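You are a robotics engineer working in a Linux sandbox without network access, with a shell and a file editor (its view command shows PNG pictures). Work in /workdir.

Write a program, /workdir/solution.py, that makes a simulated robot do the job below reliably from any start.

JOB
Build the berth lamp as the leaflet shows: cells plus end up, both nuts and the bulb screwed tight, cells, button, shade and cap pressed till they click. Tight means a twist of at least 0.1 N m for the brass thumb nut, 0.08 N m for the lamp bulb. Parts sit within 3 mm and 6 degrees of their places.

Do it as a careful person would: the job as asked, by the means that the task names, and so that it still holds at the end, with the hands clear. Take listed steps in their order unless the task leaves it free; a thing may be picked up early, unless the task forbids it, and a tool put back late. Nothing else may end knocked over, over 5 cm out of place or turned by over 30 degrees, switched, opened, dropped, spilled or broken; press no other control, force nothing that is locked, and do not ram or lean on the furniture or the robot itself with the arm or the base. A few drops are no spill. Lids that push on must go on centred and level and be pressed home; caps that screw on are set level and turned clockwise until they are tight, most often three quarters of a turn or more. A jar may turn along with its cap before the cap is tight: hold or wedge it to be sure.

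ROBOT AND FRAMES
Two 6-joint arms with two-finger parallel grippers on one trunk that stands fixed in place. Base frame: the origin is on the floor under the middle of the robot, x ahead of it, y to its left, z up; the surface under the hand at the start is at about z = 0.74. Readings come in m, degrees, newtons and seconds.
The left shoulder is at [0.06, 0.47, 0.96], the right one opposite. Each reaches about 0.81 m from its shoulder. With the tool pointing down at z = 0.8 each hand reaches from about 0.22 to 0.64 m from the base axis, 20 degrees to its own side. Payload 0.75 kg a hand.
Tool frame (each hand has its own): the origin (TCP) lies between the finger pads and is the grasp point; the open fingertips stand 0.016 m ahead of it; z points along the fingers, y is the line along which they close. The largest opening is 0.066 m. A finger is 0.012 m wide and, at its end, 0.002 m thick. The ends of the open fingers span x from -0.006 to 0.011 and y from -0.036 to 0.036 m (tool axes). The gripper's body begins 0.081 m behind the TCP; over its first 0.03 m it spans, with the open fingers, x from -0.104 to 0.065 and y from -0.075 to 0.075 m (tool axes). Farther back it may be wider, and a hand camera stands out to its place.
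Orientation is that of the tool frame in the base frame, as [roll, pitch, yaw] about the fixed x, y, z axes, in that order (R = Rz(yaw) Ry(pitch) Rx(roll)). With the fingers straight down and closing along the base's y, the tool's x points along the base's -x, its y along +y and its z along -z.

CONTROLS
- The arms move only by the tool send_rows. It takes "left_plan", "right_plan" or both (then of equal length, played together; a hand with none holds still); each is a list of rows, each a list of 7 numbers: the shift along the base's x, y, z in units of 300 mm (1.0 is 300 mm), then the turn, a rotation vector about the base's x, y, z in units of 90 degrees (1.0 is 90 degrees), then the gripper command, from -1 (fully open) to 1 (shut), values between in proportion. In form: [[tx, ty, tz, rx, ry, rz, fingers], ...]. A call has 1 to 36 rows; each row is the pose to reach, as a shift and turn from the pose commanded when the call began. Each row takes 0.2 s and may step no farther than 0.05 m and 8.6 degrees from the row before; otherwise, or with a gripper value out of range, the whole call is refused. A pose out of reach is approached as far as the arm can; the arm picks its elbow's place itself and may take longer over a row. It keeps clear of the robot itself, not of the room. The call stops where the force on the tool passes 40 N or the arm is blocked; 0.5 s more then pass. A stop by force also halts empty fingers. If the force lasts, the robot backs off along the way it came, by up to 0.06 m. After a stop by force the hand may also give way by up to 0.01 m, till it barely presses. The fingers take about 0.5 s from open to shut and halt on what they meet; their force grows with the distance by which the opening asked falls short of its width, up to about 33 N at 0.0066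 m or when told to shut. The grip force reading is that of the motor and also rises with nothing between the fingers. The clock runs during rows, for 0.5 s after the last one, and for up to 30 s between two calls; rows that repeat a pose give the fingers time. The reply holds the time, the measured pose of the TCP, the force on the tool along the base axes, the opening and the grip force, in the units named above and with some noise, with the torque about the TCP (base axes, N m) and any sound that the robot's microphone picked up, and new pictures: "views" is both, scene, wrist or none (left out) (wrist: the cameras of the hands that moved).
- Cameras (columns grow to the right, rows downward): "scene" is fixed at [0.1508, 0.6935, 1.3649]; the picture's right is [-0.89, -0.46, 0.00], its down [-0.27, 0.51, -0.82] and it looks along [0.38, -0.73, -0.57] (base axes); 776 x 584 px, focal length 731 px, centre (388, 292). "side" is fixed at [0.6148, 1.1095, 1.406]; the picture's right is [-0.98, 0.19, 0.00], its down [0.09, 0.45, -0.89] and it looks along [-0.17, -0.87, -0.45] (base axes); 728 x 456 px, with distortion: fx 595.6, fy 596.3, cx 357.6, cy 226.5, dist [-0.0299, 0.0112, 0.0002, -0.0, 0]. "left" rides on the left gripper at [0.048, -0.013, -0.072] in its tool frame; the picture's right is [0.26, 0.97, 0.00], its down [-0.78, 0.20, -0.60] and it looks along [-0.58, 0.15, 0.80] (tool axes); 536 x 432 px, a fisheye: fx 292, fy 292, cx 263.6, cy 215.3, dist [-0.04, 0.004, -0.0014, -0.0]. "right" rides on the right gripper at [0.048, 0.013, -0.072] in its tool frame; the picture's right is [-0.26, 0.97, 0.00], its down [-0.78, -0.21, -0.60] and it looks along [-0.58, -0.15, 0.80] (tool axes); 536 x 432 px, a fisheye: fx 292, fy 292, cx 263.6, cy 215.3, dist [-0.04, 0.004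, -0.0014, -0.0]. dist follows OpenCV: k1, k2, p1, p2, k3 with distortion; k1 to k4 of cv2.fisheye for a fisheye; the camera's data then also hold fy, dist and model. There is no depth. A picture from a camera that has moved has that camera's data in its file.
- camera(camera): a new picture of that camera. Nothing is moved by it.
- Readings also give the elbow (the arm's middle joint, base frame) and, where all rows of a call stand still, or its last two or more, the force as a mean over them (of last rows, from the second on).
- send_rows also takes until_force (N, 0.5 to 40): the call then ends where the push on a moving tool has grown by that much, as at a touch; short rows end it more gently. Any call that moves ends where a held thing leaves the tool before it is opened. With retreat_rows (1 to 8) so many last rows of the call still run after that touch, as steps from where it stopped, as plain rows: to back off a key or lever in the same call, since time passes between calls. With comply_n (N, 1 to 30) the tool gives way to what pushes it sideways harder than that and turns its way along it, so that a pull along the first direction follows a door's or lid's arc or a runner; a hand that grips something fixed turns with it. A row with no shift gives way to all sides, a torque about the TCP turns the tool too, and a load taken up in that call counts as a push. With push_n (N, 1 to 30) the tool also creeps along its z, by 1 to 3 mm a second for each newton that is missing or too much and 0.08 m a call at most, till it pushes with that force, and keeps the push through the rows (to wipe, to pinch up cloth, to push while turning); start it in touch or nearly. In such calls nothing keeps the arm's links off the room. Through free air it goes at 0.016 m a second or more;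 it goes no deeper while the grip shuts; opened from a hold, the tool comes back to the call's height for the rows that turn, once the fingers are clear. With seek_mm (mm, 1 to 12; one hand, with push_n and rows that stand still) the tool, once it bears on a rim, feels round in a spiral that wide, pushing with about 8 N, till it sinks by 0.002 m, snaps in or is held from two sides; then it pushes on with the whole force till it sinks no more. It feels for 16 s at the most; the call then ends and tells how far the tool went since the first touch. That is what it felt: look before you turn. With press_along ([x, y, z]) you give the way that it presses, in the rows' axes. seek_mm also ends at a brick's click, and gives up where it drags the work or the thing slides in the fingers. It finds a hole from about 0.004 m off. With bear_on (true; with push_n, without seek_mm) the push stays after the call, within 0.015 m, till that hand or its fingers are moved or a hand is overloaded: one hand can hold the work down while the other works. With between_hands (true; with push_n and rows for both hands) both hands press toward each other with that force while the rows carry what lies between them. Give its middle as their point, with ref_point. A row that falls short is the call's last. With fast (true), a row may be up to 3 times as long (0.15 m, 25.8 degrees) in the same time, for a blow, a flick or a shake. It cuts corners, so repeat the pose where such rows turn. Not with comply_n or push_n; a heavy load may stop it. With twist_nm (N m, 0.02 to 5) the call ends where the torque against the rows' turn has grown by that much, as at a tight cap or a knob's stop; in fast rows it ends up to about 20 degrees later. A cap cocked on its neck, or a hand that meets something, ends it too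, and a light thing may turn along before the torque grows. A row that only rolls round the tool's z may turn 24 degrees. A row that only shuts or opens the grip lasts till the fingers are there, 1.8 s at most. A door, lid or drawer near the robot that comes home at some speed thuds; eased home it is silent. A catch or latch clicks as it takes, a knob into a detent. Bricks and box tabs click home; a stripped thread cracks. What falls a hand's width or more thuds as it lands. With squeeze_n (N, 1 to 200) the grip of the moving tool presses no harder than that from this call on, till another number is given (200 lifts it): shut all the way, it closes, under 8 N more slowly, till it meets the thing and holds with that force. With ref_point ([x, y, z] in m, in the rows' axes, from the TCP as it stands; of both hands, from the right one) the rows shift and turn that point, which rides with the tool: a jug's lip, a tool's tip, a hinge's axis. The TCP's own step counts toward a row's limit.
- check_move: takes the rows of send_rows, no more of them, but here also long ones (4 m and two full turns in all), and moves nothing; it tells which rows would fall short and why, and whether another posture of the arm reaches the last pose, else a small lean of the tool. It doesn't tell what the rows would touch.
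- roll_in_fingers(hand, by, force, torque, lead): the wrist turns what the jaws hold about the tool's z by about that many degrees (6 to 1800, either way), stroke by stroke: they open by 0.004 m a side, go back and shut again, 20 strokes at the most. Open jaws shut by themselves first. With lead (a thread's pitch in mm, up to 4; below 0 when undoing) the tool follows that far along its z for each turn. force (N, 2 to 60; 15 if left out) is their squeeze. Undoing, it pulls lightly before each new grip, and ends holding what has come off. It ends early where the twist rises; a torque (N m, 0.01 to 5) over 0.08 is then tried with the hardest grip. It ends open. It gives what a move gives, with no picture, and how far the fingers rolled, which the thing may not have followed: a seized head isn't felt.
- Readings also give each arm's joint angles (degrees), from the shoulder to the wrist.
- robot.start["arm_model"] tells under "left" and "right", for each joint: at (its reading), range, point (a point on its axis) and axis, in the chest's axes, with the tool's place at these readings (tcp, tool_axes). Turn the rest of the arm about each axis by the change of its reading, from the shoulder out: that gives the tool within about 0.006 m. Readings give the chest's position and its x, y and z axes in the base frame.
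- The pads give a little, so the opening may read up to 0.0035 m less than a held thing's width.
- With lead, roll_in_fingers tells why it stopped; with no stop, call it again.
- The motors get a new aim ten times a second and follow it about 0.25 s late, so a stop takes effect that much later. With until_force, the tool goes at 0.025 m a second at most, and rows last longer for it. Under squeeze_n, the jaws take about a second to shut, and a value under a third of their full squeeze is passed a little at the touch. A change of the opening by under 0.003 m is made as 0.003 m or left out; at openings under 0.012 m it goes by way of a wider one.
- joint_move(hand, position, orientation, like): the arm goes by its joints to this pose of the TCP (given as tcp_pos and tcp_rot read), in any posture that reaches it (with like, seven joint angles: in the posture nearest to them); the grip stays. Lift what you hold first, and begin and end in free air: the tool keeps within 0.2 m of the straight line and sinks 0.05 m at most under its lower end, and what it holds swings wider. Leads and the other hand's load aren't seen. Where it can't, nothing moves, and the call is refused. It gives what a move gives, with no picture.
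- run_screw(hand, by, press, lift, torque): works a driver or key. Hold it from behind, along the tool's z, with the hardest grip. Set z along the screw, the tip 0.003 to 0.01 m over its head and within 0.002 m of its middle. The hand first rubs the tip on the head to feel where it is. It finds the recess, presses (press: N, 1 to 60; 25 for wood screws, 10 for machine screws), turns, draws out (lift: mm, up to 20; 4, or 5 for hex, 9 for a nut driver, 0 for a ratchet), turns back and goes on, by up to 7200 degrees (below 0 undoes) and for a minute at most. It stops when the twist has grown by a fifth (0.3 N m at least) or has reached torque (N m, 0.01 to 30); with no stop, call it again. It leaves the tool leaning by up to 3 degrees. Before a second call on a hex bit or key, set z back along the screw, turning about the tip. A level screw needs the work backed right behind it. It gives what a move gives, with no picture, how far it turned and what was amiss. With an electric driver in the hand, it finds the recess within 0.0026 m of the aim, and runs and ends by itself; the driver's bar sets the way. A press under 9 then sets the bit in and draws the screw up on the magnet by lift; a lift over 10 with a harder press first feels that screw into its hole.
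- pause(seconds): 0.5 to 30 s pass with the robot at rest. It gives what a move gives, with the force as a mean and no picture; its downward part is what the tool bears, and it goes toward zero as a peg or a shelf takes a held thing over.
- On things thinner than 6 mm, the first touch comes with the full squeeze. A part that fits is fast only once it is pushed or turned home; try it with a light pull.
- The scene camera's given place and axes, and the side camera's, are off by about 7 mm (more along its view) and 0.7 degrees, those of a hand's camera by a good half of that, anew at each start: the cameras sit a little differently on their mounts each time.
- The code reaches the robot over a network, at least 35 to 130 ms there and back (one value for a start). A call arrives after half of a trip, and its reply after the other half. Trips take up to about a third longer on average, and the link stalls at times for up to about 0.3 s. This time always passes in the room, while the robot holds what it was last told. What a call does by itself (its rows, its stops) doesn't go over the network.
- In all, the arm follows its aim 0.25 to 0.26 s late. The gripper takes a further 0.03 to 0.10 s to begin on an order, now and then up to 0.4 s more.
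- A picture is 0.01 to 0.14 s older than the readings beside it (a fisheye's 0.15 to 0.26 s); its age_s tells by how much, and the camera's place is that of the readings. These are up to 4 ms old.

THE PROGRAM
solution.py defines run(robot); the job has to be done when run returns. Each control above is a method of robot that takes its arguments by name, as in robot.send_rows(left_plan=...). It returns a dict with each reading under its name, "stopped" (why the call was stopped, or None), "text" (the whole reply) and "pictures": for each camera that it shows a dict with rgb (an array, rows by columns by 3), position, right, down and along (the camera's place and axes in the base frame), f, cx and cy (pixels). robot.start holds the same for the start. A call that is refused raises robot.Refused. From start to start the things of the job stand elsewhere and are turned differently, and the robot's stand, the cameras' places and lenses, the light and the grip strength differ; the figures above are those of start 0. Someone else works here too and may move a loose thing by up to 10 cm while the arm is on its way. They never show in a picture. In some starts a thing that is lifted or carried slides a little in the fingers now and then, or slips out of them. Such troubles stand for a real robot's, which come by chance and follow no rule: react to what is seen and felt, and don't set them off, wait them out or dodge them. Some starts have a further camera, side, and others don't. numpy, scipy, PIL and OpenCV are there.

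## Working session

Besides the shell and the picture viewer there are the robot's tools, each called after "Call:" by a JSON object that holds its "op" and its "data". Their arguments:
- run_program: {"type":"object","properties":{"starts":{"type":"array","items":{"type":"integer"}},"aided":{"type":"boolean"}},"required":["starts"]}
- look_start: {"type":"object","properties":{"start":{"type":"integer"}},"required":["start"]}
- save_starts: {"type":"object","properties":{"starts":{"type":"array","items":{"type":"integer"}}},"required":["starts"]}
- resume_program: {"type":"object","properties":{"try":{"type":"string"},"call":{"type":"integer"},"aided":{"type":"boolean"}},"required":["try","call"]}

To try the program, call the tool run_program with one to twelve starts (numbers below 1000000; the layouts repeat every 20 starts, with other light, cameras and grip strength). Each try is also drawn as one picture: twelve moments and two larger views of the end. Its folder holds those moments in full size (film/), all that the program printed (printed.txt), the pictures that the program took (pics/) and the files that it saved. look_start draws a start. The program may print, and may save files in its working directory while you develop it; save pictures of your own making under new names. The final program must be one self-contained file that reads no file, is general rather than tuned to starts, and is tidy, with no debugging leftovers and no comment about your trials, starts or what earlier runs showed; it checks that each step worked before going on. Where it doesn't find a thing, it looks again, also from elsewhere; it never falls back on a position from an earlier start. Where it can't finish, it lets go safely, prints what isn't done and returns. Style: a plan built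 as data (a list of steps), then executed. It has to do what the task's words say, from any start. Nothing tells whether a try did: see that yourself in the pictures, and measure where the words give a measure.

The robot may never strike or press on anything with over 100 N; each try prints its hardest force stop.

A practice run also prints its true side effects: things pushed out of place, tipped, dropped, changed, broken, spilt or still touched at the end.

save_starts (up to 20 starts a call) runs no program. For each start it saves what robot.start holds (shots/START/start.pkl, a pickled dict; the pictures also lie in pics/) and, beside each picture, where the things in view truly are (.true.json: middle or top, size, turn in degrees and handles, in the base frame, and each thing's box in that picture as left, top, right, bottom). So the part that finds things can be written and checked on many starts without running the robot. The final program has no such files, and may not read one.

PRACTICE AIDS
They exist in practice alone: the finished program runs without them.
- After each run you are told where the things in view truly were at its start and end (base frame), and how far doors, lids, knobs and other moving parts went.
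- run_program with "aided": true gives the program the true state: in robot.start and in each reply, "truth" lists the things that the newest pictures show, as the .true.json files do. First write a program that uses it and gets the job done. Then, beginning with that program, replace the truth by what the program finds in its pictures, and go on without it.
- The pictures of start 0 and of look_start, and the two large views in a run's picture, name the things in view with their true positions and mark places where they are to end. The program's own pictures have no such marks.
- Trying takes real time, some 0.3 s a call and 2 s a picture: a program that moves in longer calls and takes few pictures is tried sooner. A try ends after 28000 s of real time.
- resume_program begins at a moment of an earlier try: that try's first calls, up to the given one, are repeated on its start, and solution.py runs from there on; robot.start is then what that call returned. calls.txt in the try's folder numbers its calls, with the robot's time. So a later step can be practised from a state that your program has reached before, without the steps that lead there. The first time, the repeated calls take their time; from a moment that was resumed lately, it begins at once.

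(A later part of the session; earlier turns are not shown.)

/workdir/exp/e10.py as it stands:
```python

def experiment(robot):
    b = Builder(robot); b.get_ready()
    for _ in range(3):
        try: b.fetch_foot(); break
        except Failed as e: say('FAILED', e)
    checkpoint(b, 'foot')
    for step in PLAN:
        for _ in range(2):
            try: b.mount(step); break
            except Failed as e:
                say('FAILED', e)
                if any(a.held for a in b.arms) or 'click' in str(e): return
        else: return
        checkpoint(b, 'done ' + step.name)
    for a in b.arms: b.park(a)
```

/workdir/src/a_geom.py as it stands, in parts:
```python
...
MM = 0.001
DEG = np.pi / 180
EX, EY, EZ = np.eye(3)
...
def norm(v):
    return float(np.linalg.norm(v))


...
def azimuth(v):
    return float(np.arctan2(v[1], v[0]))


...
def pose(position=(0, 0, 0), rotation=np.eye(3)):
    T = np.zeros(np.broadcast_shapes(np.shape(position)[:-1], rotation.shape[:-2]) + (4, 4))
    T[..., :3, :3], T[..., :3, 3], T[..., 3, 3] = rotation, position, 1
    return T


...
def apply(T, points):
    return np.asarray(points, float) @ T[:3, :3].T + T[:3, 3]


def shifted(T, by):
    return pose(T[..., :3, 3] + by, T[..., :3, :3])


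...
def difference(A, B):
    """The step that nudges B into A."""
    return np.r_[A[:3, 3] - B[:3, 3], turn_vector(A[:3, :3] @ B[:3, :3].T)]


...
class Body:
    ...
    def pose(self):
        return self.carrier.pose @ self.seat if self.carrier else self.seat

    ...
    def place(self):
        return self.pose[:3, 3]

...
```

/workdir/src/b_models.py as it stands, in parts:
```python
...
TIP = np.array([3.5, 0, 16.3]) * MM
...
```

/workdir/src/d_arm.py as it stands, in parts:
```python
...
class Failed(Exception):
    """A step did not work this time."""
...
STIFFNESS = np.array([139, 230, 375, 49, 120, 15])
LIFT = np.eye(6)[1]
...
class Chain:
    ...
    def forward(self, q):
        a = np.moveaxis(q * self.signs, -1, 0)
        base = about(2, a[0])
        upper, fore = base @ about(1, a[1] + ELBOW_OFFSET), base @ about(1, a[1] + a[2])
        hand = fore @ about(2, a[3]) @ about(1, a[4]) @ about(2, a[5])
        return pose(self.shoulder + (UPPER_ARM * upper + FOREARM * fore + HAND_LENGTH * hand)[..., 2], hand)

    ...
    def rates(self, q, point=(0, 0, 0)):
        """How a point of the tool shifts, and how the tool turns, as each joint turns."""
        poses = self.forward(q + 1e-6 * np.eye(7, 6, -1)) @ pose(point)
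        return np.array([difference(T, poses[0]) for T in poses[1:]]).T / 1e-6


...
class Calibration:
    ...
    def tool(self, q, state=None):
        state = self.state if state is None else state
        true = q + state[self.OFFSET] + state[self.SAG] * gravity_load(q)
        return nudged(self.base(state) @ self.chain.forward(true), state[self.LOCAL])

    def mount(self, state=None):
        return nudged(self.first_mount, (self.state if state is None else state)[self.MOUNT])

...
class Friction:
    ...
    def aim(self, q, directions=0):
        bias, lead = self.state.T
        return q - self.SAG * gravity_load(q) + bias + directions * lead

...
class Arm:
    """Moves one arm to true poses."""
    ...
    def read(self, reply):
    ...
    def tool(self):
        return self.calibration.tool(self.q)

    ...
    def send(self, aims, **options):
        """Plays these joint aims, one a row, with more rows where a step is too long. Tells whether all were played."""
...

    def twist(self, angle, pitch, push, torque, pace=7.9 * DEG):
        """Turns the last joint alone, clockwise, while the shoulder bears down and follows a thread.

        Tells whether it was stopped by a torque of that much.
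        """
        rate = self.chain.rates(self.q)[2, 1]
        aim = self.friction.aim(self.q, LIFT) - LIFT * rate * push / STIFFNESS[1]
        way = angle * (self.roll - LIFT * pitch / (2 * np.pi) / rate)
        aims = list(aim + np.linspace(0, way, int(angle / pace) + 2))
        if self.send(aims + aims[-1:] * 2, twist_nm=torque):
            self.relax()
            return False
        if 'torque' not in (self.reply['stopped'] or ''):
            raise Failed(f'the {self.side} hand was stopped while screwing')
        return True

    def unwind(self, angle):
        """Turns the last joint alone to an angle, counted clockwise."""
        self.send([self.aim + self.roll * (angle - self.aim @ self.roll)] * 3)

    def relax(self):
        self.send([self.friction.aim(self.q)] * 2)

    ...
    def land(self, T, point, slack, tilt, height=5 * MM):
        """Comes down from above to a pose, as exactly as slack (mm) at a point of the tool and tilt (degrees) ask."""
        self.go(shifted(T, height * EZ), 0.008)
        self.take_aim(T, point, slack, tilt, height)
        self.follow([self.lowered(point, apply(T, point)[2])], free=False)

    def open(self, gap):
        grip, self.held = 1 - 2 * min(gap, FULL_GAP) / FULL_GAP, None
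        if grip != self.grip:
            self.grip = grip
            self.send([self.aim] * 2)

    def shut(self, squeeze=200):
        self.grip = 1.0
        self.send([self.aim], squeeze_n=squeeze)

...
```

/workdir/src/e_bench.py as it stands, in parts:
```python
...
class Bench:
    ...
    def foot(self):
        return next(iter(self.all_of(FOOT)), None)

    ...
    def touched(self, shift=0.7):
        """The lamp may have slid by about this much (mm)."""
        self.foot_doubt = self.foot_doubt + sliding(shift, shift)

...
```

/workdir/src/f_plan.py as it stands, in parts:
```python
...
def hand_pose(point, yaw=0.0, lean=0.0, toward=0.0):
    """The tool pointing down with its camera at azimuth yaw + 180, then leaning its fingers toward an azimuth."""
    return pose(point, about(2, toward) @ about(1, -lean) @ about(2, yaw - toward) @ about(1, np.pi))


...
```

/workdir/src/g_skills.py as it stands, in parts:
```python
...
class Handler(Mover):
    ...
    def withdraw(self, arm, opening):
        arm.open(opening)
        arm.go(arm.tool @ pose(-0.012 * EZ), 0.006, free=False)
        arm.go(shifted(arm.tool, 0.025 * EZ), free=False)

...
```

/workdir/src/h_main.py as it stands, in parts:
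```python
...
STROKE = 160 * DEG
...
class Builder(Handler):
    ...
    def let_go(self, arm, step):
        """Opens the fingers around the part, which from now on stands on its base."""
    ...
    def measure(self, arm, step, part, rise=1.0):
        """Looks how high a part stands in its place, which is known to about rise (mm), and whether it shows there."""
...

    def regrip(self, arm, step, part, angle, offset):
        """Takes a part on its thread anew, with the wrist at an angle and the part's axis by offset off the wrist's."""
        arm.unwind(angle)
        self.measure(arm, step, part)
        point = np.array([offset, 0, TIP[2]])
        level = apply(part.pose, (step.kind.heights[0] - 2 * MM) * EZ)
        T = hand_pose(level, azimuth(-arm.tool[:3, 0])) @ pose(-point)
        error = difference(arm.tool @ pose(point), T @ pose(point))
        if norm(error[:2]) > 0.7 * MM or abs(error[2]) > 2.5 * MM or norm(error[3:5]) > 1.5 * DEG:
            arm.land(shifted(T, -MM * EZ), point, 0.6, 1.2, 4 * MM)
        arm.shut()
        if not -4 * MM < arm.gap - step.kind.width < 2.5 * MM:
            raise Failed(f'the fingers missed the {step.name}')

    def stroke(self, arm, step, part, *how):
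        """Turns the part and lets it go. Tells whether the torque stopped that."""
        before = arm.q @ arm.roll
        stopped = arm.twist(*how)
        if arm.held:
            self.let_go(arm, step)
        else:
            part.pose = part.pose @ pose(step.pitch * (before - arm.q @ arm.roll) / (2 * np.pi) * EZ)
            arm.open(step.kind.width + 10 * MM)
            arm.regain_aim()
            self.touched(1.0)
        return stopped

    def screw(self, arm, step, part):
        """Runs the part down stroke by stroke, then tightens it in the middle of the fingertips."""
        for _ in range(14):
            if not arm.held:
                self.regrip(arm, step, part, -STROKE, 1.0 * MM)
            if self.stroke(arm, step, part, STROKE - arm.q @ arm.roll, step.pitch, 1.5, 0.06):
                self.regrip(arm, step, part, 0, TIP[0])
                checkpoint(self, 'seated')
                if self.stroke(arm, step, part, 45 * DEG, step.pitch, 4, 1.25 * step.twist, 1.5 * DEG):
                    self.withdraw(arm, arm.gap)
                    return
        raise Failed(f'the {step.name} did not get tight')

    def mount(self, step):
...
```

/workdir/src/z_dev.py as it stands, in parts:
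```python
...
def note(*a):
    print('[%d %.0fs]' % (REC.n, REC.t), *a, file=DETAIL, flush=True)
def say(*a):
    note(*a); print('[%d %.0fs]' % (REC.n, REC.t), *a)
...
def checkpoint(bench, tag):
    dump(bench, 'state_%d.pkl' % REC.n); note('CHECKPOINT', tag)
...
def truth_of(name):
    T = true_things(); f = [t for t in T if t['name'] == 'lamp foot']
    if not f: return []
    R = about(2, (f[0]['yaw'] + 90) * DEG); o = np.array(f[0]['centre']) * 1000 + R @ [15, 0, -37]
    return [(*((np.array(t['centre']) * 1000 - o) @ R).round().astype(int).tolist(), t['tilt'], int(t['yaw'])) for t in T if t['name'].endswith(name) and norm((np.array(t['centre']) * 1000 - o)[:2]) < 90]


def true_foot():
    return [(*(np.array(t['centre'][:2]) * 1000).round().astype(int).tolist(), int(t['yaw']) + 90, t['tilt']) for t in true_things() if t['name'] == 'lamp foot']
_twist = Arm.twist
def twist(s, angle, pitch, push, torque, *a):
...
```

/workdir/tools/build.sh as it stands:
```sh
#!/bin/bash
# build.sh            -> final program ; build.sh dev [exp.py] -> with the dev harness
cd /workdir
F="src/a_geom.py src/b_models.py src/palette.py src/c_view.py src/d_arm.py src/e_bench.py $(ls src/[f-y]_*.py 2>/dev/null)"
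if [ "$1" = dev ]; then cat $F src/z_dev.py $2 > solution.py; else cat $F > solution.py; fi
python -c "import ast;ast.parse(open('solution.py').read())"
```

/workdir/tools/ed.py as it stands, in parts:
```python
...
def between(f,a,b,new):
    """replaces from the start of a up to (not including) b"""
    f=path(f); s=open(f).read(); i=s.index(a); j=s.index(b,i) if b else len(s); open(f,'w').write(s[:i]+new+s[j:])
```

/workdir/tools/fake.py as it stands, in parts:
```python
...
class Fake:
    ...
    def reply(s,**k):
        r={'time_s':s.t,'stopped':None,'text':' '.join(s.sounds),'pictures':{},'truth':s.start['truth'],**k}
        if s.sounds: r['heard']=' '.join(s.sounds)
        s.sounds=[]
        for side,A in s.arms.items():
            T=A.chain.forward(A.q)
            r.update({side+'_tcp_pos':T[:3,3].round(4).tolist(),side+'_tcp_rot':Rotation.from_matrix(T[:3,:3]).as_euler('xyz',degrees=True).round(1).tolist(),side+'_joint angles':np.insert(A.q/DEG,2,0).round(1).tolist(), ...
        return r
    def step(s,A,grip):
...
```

```bash
cd /workdir; grep "step\|measured" runs/018_start2/detail.txt | cut -c1-210 | head -70; ls runs
```

```text
[578 928s]    measured 63.0 share 0.78 axis in tool [ 0.84 -0.17 15.88] [(0, 40, 75, 0, -4)] [(302, 17, -2, 0)]
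[579 930s] step 11 q6 -148.72 lag 0.02 tq [0.08, -0.16, -0.01] F [-2.0, 3.0, 3.7] gap 16.5 [331.61  52.69 834.03] None
[580 930s]    measured 63.0 share 0.77 axis in tool [ 0.92 -0.31 15.79] [(0, 40, 75, 0, -15)] [(302, 17, -2, 0)]
[581 932s] step 22 q6 -138.32 lag 0.63 tq [0.17, 0.27, 0.07] F [0.7, -0.7, 6.2] gap 16.5 [331.64  52.68 834.08] None
[582 932s]    measured 62.9 share 0.76 axis in tool [ 0.91 -0.29 15.83] [(0, 40, 75, 0, -25)] [(302, 17, -2, 0)]
[583 933s] step 33 q6 -127.22 lag 0.53 tq [0.18, 0.22, 0.02] F [-0.1, 0.3, 7.3] gap 16.5 [331.68  52.71 833.91] None
[584 933s]    measured 62.9 share 0.91 axis in tool [ 0.82 -0.27 15.72] [(0, 40, 74, 0, -37)] [(302, 17, -2, 0)]
[585 934s] step 44 q6 -116.42 lag 0.73 tq [0.08, 0.22, 0.1] F [0.1, 0.1, 7.5] gap 16.5 [331.71  52.65 833.92] None
[586 934s]    measured 62.7 share 0.91 axis in tool [ 0.79 -0.26 15.79] [(0, 40, 74, 0, -47)] [(302, 17, -2, 0)]
[587 936s] step 55 q6 -104.92 lag 0.23 tq [0.11, -0.09, 0.03] F [-1.1, 2.1, 5.2] gap 16.5 [331.66  52.57 833.87] None
[588 936s]    measured 62.5 share 0.85 axis in tool [ 0.71 -0.31 15.95] [(0, 40, 74, 0, -59)] [(302, 17, -2, 0)]
[589 938s] step 66 q6 -94.12 lag 0.43 tq [0.15, 0.25, 0.04] F [1.3, -0.2, 6.7] gap 16.5 [331.57  52.64 833.82] None
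[590 938s]    measured 62.4 share 0.87 axis in tool [ 0.74 -0.33 16.  ] [(0, 40, 74, 0, -69)] [(302, 17, -2, 0)]
[591 939s] step 77 q6 -83.32 lag 0.63 tq [0.11, 0.2, 0.06] F [-0.1, -0.5, 6.4] gap 16.5 [331.63  52.64 833.68] None
[592 939s]    measured 61.9 share 0.80 axis in tool [ 0.49 -0.36 16.39] [(0, 40, 74, 0, -80)] [(302, 17, -2, 0)]
[593 941s] step 88 q6 -71.74 lag 0.05 tq [0.21, -0.1, -0.01] F [2.2, -1.7, 7.2] gap 16.5 [331.77  52.71 833.72] None
[594 941s]    measured 61.7 share 0.80 axis in tool [ 0.22 -0.27 16.75] [(0, 40, 74, 0, -92)] [(302, 17, -2, 0)]
[595 942s] step 99 q6 -60.81 lag 0.12 tq [0.27, 0.0, 0.07] F [1.3, -2.5, 7.8] gap 16.5 [331.77  52.73 833.81] None
[596 942s]    measured 61.2 share 0.74 axis in tool [ 0.04 -0.14 17.12] [(0, 40, 74, 0, -103)] [(302, 17, -2, 0)]
[597 944s] step 110 q6 -50.22 lag 0.52 tq [0.05, 0.15, 0.05] F [0.3, 0.9, 5.4] gap 16.5 [331.68  52.56 833.68] None
[598 944s]    measured 61.1 share 0.85 axis in tool [ 0.08 -0.1  17.17] [(0, 40, 74, 0, -113)] [(302, 17, -2, 0)]
[599 945s] step 121 q6 -39.21 lag 0.52 tq [0.16, 0.23, 0.08] F [0.3, -0.8, 6.6] gap 16.5 [331.67  52.55 833.67] None
[600 945s]    measured 61.1 share 0.87 axis in tool [ 0.1   0.03 17.18] [(0, 40, 74, 0, -124)] [(302, 17, -2, 0)]
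[601 947s] step 132 q6 -28.21 lag 0.52 tq [0.19, 0.19, 0.05] F [0.5, 0.2, 6.2] gap 16.5 [331.71  52.43 833.66] None
[602 947s]    measured 61.0 share 0.84 axis in tool [-0.05  0.08 17.36] [(0, 40, 74, 0, -135)] [(302, 17, -2, 0)]
[603 948s] step 143 q6 -16.92 lag 0.22 tq [-0.03, -0.15, 0.02] F [-2.1, 3.1, 5.0] gap 16.5 [331.64  52.38 833.6 ] None
[604 948s]    measured 60.9 share 0.78 axis in tool [-0.18  0.17 17.5 ] [(0, 40, 74, 0, -147)] [(302, 17, -2, 0)]
[605 950s] step 154 q6 -6.22 lag 0.52 tq [0.05, 0.16, 0.09] F [0.3, 0.4, 5.4] gap 16.5 [331.61  52.31 833.72] None
[606 950s]    measured 60.8 share 0.86 axis in tool [-0.16  0.29 17.64] [(0, 40, 74, 0, -157)] [(302, 17, -2, 0)]
[607 952s] step 165 q6 4.79 lag 0.52 tq [0.01, 0.01, 0.0] F [-0.7, 1.3, 4.6] gap 16.5 [331.54  52.34 833.76] None
[608 952s]    measured 60.7 share 0.83 axis in tool [-0.12  0.26 17.78] [(0, 40, 74, 0, -169)] [(302, 17, -2, 0)]
[609 953s] step 176 q6 16.07 lag 0.24 tq [0.12, -0.01, 0.01] F [1.0, -1.6, 5.0] gap 16.5 [331.7   52.58 833.75] None
[610 953s]    measured 60.8 share 0.74 axis in tool [-0.06  0.23 17.54] [(0, 40, 74, 0, -180)] [(302, 17, -2, 0)]
[611 954s] step 187 q6 26.49 lag 0.82 tq [0.01, 0.02, 0.06] F [-1.0, 2.0, 5.2] gap 16.5 [331.57  52.42 833.65] None
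[612 954s]    measured 60.9 share 0.80 axis in tool [-0.    0.15 17.29] [(0, 40, 74, 0, 170)] [(302, 17, -2, 0)]
[613 956s] step 198 q6 36.88 lag 1.42 tq [0.16, 0.17, 0.21] F [0.3, 0.2, 6.2] gap 16.5 [331.62  52.47 833.57] None
[614 956s]    measured 61.1 share 0.90 axis in tool [ 0.21  0.06 16.84] [(0, 40, 74, 0, 161)] [(302, 17, -2, 0)]
[615 958s] step 209 q6 47.59 lag 1.72 tq [0.05, 0.11, 0.26] F [0.8, -0.4, 5.4] gap 16.5 [331.64  52.33 833.23] None
[616 958s]    measured 61.1 share 0.90 axis in tool [ 0.28 -0.01 16.61] [(0, 40, 74, 0, 156)] [(302, 17, -2, 0)]
[617 959s] step 220 q6 59.48 lag 0.82 tq [0.03, 0.14, 0.21] F [0.3, 0.6, 4.7] gap 16.8 [331.61  52.45 833.11] None
[618 959s]    measured 61.2 share 0.82 axis in tool [ 0.15  0.05 16.47] [(0, 40, 74, 0, 155)] [(302, 17, -2, 0)]
[619 961s] step 231 q6 70.27 lag 1.04 tq [-0.04, 0.04, 0.15] F [0.7, 0.3, 5.4] gap 16.5 [331.72  52.64 832.99] None
[620 961s]    measured 61.3 share 0.82 axis in tool [-0.08  0.05 16.37] [(0, 40, 74, 0, 155)] [(302, 17, -2, 0)]
[621 962s] step 242 q6 81.38 lag 0.93 tq [-0.17, -0.2, 0.26] F [-1.5, 4.7, 3.1] gap 16.5 [332.65  53.61 833.17] None
[622 962s]    measured 61.4 share 0.90 axis in tool [-1.5   0.06 16.3 ] [(0, 40, 74, 0, 155)] [(302, 17, -2, 0)]
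[623 964s] step 253 q6 92.50 lag 0.81 tq [0.05, 0.01, 0.12] F [-0.3, 2.6, 2.0] gap 16.3 [334.52  54.24 833.17] None
[624 964s]    measured 61.4 share 0.82 axis in tool [-3.15 -0.13 16.34] [(0, 40, 74, 0, 154)] [(302, 17, -2, 0)]
[625 965s] step 264 q6 103.60 lag 0.71 tq [0.11, 0.03, 0.11] F [1.0, 1.8, 2.5] gap 16.0 [335.37  54.46 833.31] None
[626 965s]    measured 61.5 share 0.76 axis in tool [-4.61 -0.02 16.27] [(0, 40, 74, 0, 154)] [(301, 17, -3, 0)]
[627 967s] step 275 q6 114.58 lag 0.72 tq [0.06, 0.0, 0.09] F [2.9, 0.3, 2.6] gap 14.7 [336.47  54.49 833.18] None
[628 967s]    measured 61.7 share 0.87 axis in tool [-6.1  -0.06 15.89] [(1, 40, 74, 0, 154)] [(300, 18, -2, 0)]
[629 968s] step 286 q6 125.39 lag 0.92 tq [0.19, 0.01, 0.15] F [4.1, -1.5, 2.7] gap 12.7 [337.87  54.06 833.26] None
[630 968s]    measured 61.8 share 0.86 axis in tool [-8.29  0.16 15.71] [(0, 41, 74, 0, 155)] [(300, 18, -2, 0)]
[631 970s] step 297 q6 136.61 lag 0.70 tq [-0.12, -0.12, 0.14] F [1.5, 0.7, 2.5] gap 12.0 [334.94  52.07 833.2 ] None
[632 970s]    measured 61.9 share 0.25 axis in tool [-8.97  0.32 15.73] [(0, 40, 74, 1, 149)] [(292, 20, -7, 0)]
[633 972s] step 308 q6 148.00 lag 0.31 tq [-0.06, -0.31, 0.0] F [-3.2, 1.5, 0.8] gap 12.0 [330.53  50.83 833.07] None
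[634 972s]    measured 61.7 share 0.83 axis in tool [-9.31 -0.12 15.89] [(0, 40, 74, 0, 137)] [(281, 26, -19, 0)]
[635 973s] step 319 q6 158.69 lag 0.61 tq [-0.2, -0.12, 0.11] F [0.0, -3.5, 1.8] gap 8.3 [330.79  48.75 833.4 ] None
[636 973s]    measured 61.7 share 0.00 axis in tool [-10.55  -0.16  15.99] [(0, 40, 74, 0, 137)] [(281, 27, -19, 0)]
002_start11
003_start1
004_start1
005_start0
005_start9
006_start0
006_start1
006_start2
006_start3
007_start0
007_start1
008_start0
008_start1
008_start2
009_start11
009_start2
009_start23
009_start24
009_start25
009_start26
009_start33
009_start8
010_start11
010_start2
010_start23
010_start24
010_start25
010_start8
011_start0
011_start1
011_start2
011_start3
012_start0
012_start1
012_start2
013_start0
013_start1
013_start2
014_start2
015_start2
016_start2
017_start2
018_start2
```

```bash
cd /workdir; cat tools/fake.py tools/fake_hooks.py tools/ed.py
```

```text
"""Offline stand-in for the robot: for catching crashes and planner failures only."""
exec(open('/workdir/tools/lib.py').read())
import runpy, time
RGB={GREY:(135,139,135),MAT:(86,110,84),WOOD:(170,130,75),BLUE:(60,100,175),GREEN:(45,125,70),WHITE:(215,210,195),CREAM:(215,205,170),BRASS:(135,108,48),DARK:(32,33,30),STEEL:(118,114,102),HOLE:(30,28,22),ANY:(12,12,11)}
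LUT=np.array([RGB[k] for k in range(12)],float)
NAMES = {'green cell': CELL, 'brass thumb nut': NUT, 'lamp bulb': BULB, 'dimmer button': BUTTON, 'shade cap': CAP, 'lamp shade': SHADE, 'contact plate': PLATE, 'lamp foot': FOOT}
class Refused(Exception): pass
class Fake:
    Refused=Refused
    def __init__(s,n,trouble=0):
        s.rng=np.random.default_rng(n); s.start=dict(start(n%20)); s.t=0; s.n=0; s.trouble=trouble
        T=truth(n%20 if n%20!=15 else 0); s.start['truth']=T
        c=[t for t in T if t['name']=='lamp foot'][0]['centre']; o=np.array([c[0]+.02+(.05 if n%20==15 else 0),c[1],.752])
        s.board=Body(BOARD.solids,pose(o)); s.table=Body([block(2000,2000,-10,0,MAT)],pose([.7,0,TABLE_Z])); s.parts=[]
        for t in T:
            k=NAMES.get(t['name'])
            if not k: continue
            x,y,z=t['centre']; x+=(.05 if n%20==15 else 0)
            if k is FOOT: P=pose(o-.005*EX)
            elif k is PLATE: P=pose([x,y,.752],about(2,12*DEG))
            else:
                R=about(2,s.rng.uniform(0,6.28))@about(1,round(t['tilt']/90)*np.pi/2)
                P=k.resting(R,x,y,.755 if k is CELL and t['tilt']<10 else s.floor([x,y]))
            s.parts.append(Part(k,P))
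        s.arms={}
        for p in s.parts:
            p.fixed=None
            if p.kind is BUTTON: p.solids=[rod(9.6,0,16,DARK,bores=[rod(3.5,0,11,ANY)])]
        for side in('left','right'):
            A=Arm(s,side); A.cmd=A.chain.forward(A.friction.aim(A.q)); A.true=copy.deepcopy(A.calibration); A.part=None; A.want=-1
            A.true.state=s.rng.multivariate_normal(np.zeros(30),A.true.covariance*.6); A.true.state[24:]=0; s.arms[side]=A
        s.foot=[p for p in s.parts if p.kind is FOOT][0]; s.sounds=[]
    def floor(s,p): return BOARD_Z if (np.abs(np.array(p[:2])-s.board.pose[:2,3])<BOARD_SIZE/2).all() else TABLE_Z
    def reply(s,**k):
        r={'time_s':s.t,'stopped':None,'text':' '.join(s.sounds),'pictures':{},'truth':s.start['truth'],**k}
        if s.sounds: r['heard']=' '.join(s.sounds)
        s.sounds=[]
        for side,A in s.arms.items():
            T=A.chain.forward(A.q)
            r.update({side+'_tcp_pos':T[:3,3].round(4).tolist(),side+'_tcp_rot':Rotation.from_matrix(T[:3,:3]).as_euler('xyz',degrees=True).round(1).tolist(),side+'_joint angles':np.insert(A.q/DEG,2,0).round(1).tolist(),side+'_finger_gap':round(A.gap,4),side+'_contact_force':[0,0,0],side+'_torque':[0,0,0],side+'_grip_force':0})
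        return r
    def step(s,A,grip):
        aim=A.chain.backward(A.cmd); lead=np.array([.2,1.3,.6,.15,.3,.25])*DEG
        rest=aim+Friction.SAG*gravity_load(aim); q=np.clip(A.q,rest-lead,rest+lead)
        A.q=q+(q!=A.q)*s.rng.normal(size=6)*Friction.SCATTER*.6
        if 'contact' in HOOKS: HOOKS['contact'](s,A)
        T=A.true.tool(A.q); want=(1-grip)/2*FULL_GAP
        if A.part is not None and want>A.gap+.002:
            p=A.part; A.part=None
            if 'release' in HOOKS: HOOKS['release'](s,A,p)
        if A.part is None and want<A.gap:
            for p in s.parts:
                pts=apply(inverse(T)@p.pose,skin(p.solids,3*MM)); pts=pts[(abs(pts[:,0]-.003)<.008)&(pts[:,2]>-.01)&(pts[:,2]<.0163)&(abs(pts[:,1])<A.gap/2+.001)]
                if len(pts)>2 and np.ptp(pts[:,1])>want:
                    A.part=p; A.gap=np.ptp(pts[:,1]); A.hold=inverse(T)@p.pose
                    if p.fixed is None: A.hold[1,3]-=(pts[:,1].max()+pts[:,1].min())/2
                    break
        if A.part is None: A.gap=want
        elif A.part.fixed is None: A.part.pose=T@A.hold
        s.t+=.2
    def send_rows(s,left_plan=None,right_plan=None,views=None,**k):
        for side,plan in(('left',left_plan),('right',right_plan)):
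            if plan is None: continue
            A=s.arms[side]; T0=A.cmd; assert 1<=len(plan)<=36
            for row in plan:
                T=nudged(T0,np.array(row[:6])*np.repeat([.3,90*DEG],3)); d=difference(T,A.cmd); assert norm(d[:3])<.0501 and norm(d[3:])<(24 if norm(d[:3])<1e-4 else 8.61)*DEG and abs(row[6])<=1,(d/U,row)
                A.cmd=T; s.step(A,row[6]); A.want=row[6]
                if 'twist_nm' in k and A.part is not None:
                    A.part.turned=getattr(A.part,'turned',0)+norm(d[3:])
                    if A.part.turned>9: return s.reply(stopped='the torque grew')
        s.t+=.5; return s.reply()
    def joint_move(s,hand,position,orientation,like=None):
        A=s.arms[hand]; A.cmd=pose(position,Rotation.from_euler('xyz',orientation,degrees=True).as_matrix()); s.step(A,A.want); return s.reply()
    def pause(s,seconds): s.t+=seconds; return s.reply()
    def roll_in_fingers(s,**k): return HOOKS['roll'](s,**k)
    def camera(s,camera):
        if camera=='scene': return {'pictures':{camera:s.start['pictures'][camera]}}
        A=s.arms[camera]; pic=dict(s.start['pictures'][camera]); v=View(pic); T=A.true.tool(A.q); v.pose=T@A.true.mount()
        px=np.mgrid[:432,:536][::-1].reshape(2,-1).T
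        _,c,up,_,_=cast([s.table,s.board,*s.parts,Body(fingers(A.gap),T)],v.eye,v.rays(px))
        im=(LUT[c]*(0.8+0.2*np.clip(up,0,1))[:,None]).reshape(432,536,3)
        pic['rgb']=np.clip(cv2.GaussianBlur(im,(0,0),.7)+s.rng.normal(size=im.shape)*1.5,0,255).astype(np.uint8)
        s.n+=1; cv2.imwrite('last.png',pic['rgb'][:,:,::-1]); return {'pictures':{camera:pic}}
HOOKS={}
if os.path.exists('/workdir/tools/fake_hooks.py'): exec(open('/workdir/tools/fake_hooks.py').read())
if __name__=='__main__':
    n=int(sys.argv[1]); d='/workdir/out/fake%d'%n; os.makedirs(d,exist_ok=True); os.chdir(d); t=time.time()
    f=Fake(n,*map(float,sys.argv[2:])); runpy.run_path('/workdir/solution.py')['run'](f); print('fake time %.0f, pictures %d, real %.0f'%(f.t,f.n,time.time()-t))
def _release(s,A,p):
    if p.fixed is not None: return
    if p.kind is FOOT:
        p.pose=pose([*p.place[:2],s.floor(p.place)],about(2,azimuth(p.pose[:3,0]))); return
    R=p.pose[:3,:3]; t=p.tilt; z=R[:,2]
    goal=EZ if t<.6 else -EZ if t>2.5 else unit(z*[1,1,0])
    if norm((p.middle-s.foot.place)[:2])<.09:
        l=apply(inverse(s.foot.pose),p.place); c=min(SITES,key=lambda c:norm(c-l[:2])); p.pose=s.foot.pose@pose([*c,SEAT[p.kind.name]*MM],about(2,0 if p.kind.is_round else np.round(azimuth((inverse(s.foot.pose)@p.pose)[:3,0])/np.pi)*np.pi)); p.fixed=1; return
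    p.pose=p.kind.resting(turn_onto(z,goal)@R,*p.middle[:2],s.floor(p.middle))
SEAT={'cell':8.3,'contact plate':58.8,'thumb nut':61.6,'lamp bulb':64.3,'button':17.5,'lamp shade':18,'shade cap':129}
def _contact(s,A):
    p=A.part
    if p is s.foot:
        T=A.true.tool(A.q); A.hold=inverse(T)@pose(apply(T,TIP)-22.6*MM*EZ)
    elif p is not None and p.fixed is None:
        for _ in range(3):
            T=A.true.tool(A.q); l=apply(inverse(s.foot.pose),(T@A.hold)[:3,3]); d=SEAT[p.kind.name]*MM-l[2]
            if norm(l[:2])<.08 and d>0:
                A.q=A.q+np.linalg.solve(A.chain.rates(A.q),np.r_[-.5*(l[:2]-min(SITES,key=lambda c:norm(c-l[:2]))),d,0,0,0])
                if d>.009 and not getattr(p,'clicked',0): p.clicked=1; s.sounds.append('snap')
SITES=np.array([*WELLS,*POSTS,PIN])*MM
HOOKS.update(release=_release,contact=_contact)
import glob
def path(f): return glob.glob('/workdir/src/%s*.py'%f)[0]
def sub(f,a,b,c=1):
    f=path(f); s=open(f).read(); assert a in s,(f,a); open(f,'w').write(s.replace(a,b,c))
def between(f,a,b,new):
    """replaces from the start of a up to (not including) b"""
    f=path(f); s=open(f).read(); i=s.index(a); j=s.index(b,i) if b else len(s); open(f,'w').write(s[:i]+new+s[j:])
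```

```bash
cd /workdir; export OPENBLAS_NUM_THREADS=1; cat > /tmp/e.py <<'EOF'
exec(open('/workdir/tools/ed.py').read())
between('d','    def twist(self','    def unwind','''    def twist(self, angle, pace, pitch, push):
        """Turns the last joint alone, clockwise and by steps, while the shoulder bears down and follows a thread.

        Yields the torque that the motor reads after each step.
        """
        rate = self.chain.rates(self.q)[2, 1]
        start = self.friction.aim(self.q, LIFT) - LIFT * rate * push / STIFFNESS[1]
        way = self.roll - LIFT * pitch / (2 * np.pi) / rate
        for turned in np.arange(pace, angle + DEG, pace):
            if not self.send([start + way * turned] * 3):
                raise Failed(f'the {self.side} hand was stopped while screwing')
            yield -self.chain.forward(self.q)[:3, 2] @ self.reply[f'{self.side}_torque']

''')
between('h','    def regrip','    def mount','''    def regrip(self, arm, step, part, angle, offset):
        """Takes a part on its thread anew, with the wrist at an angle and the part's axis by offset off the wrist's."""
        arm.unwind(angle)
        self.measure(arm, step, part)
        point = np.array([offset, 0, TIP[2]])
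        level = apply(part.pose, (step.kind.heights[0] - 2 * MM) * EZ)
        T = hand_pose(level, azimuth(-arm.tool[:3, 0])) @ pose(-point)
        error = difference(arm.tool @ pose(point), T @ pose(point))
        if norm(error[:2]) > 0.7 * MM or abs(error[2]) > 2.5 * MM or norm(error[3:5]) > 1.5 * DEG:
            arm.land(shifted(T, -MM * EZ), point, 0.6, 1.2, 4 * MM)
        arm.shut()
        if not -4 * MM < arm.gap - step.kind.width < 2.5 * MM:
            raise Failed(f'the fingers missed the {step.name}')

    def run_down(self, arm, step, part, idle):
        """Turns a part by one long stroke, and tells whether it met its seat. idle gathers the torques on the way."""
        start, gap, seated = arm.q @ arm.roll, arm.gap, False
        for torque in arm.twist(STROKE - start, 20 * DEG, step.pitch, 1.5):
            note('      tq %.2f lag %.2f gap %.1f' % (torque, (arm.aim - arm.q) @ arm.roll / DEG, arm.gap / MM), arm.tool[:3, 3] / MM, arm.reply.get('heard') or '')
            seated = torque > np.median(idle) + 0.09 or arm.gap < gap - 0.8 * MM
            if seated:
                break
            idle.append(torque)
        arm.relax()
        if arm.held:
            self.let_go(arm, step)
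        else:
            part.pose = part.pose @ pose(step.pitch * (start - arm.q @ arm.roll) / (2 * np.pi) * EZ)
            arm.open(step.kind.width + 10 * MM)
            self.touched(1.0)
        return seated

    def tighten(self, arm, step, part):
        """Turns a seated part till the fingers slip on it, and gives the torque that is read then."""
        self.regrip(arm, step, part, 0, 2.5 * MM)
        torques = list(arm.twist(42 * DEG, 7 * DEG, step.pitch, 4))
        note('   tighten', np.array(torques), 'gap %.1f' % (arm.gap / MM), arm.reply.get('heard') or '', truth_of(step.kind.name[-3:]), true_foot())
        arm.relax()
        arm.open(step.kind.width + 10 * MM)
        self.touched(1.5)
        return np.mean(torques[-4:])

    def screw(self, arm, step, part):
        """Runs the part down stroke by stroke, and tightens it."""
        idle = [0.1]
        for _ in range(16):
            if not arm.held:
                self.regrip(arm, step, part, -STROKE, 1.0 * MM)
            if self.run_down(arm, step, part, idle):
                checkpoint(self, 'seated')
                twist = self.tighten(arm, step, part) - np.mean(idle)
                say('   twist %.3f idle %.3f +- %.3f' % (twist, np.mean(idle), np.std(idle)))
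                if twist > step.twist:
                    self.withdraw(arm, arm.gap)
                    return
        raise Failed(f'the {step.name} did not get tight')

''')
s=open('/workdir/src/z_dev.py').read(); open('/workdir/src/z_dev.py','w').write(s[:s.index('_twist = Arm.twist')])
f='/workdir/tools/fake.py'; s=open(f).read()
s=s.replace("""                if 'twist_nm' in k and A.part is not None:
                    A.part.turned=getattr(A.part,'turned',0)+norm(d[3:])
                    if A.part.turned>9: return s.reply(stopped='the torque grew')
""","""                if A.part is not None and norm(d[:3])<.001 and norm((A.part.place-s.foot.place)[:2])<.05 and A.part.place[2]<.82: A.part.turned=getattr(A.part,'turned',0)+norm(d[3:])
""").replace("side+'_torque':[0,0,0]","side+'_torque':[0,0,s.rng.uniform(0,.08)+.17*(getattr(getattr(A,'part',None),'turned',0)>8)]")
open(f,'w').write(s)
EOF
python /tmp/e.py; tools/build.sh dev exp/e10.py; python tools/fake.py 2 | tail -22
```

```text
[119 180s] far cell seen True 8.1 [] [(533, 30, 0, 0)]
[173 258s] middle cell seen True 8.3 [] [(533, 30, 0, 0)]
[224 337s] near cell seen True 8.2 [] [(533, 30, 0, 0)]
[236 353s] FAILED the fingers missed the contact plate
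[266 388s] contact plate seen True 59.0 [] [(533, 30, 0, 0)]
[382 545s]    twist 0.172 idle 0.037 +- 0.023
[386 548s] left nut seen True 61.8 [] [(533, 30, 0, 0)]
[480 683s]    twist 0.160 idle 0.047 +- 0.024
[484 687s] right nut seen True 61.6 [] [(533, 30, 0, 0)]
[602 866s]    twist 0.178 idle 0.043 +- 0.023
[605 869s] bulb seen True 5.3 [] [(533, 30, 0, 0)]
[702 1015s] button seen True 18.1 [] [(533, 30, 0, 0)]
[758 1110s] shade seen True 18.0 [] [(533, 30, 0, 0)]
[789 1155s] cap seen True 111.0 [] [(533, 30, 0, 0)]
fake time 1161, pictures 140, real 94
```

```bash
cd /workdir; sed -i 's/for step in PLAN:/for step in PLAN[:8]:/' exp/e10.py; tools/build.sh dev exp/e10.py
```

```text
(no output)
```

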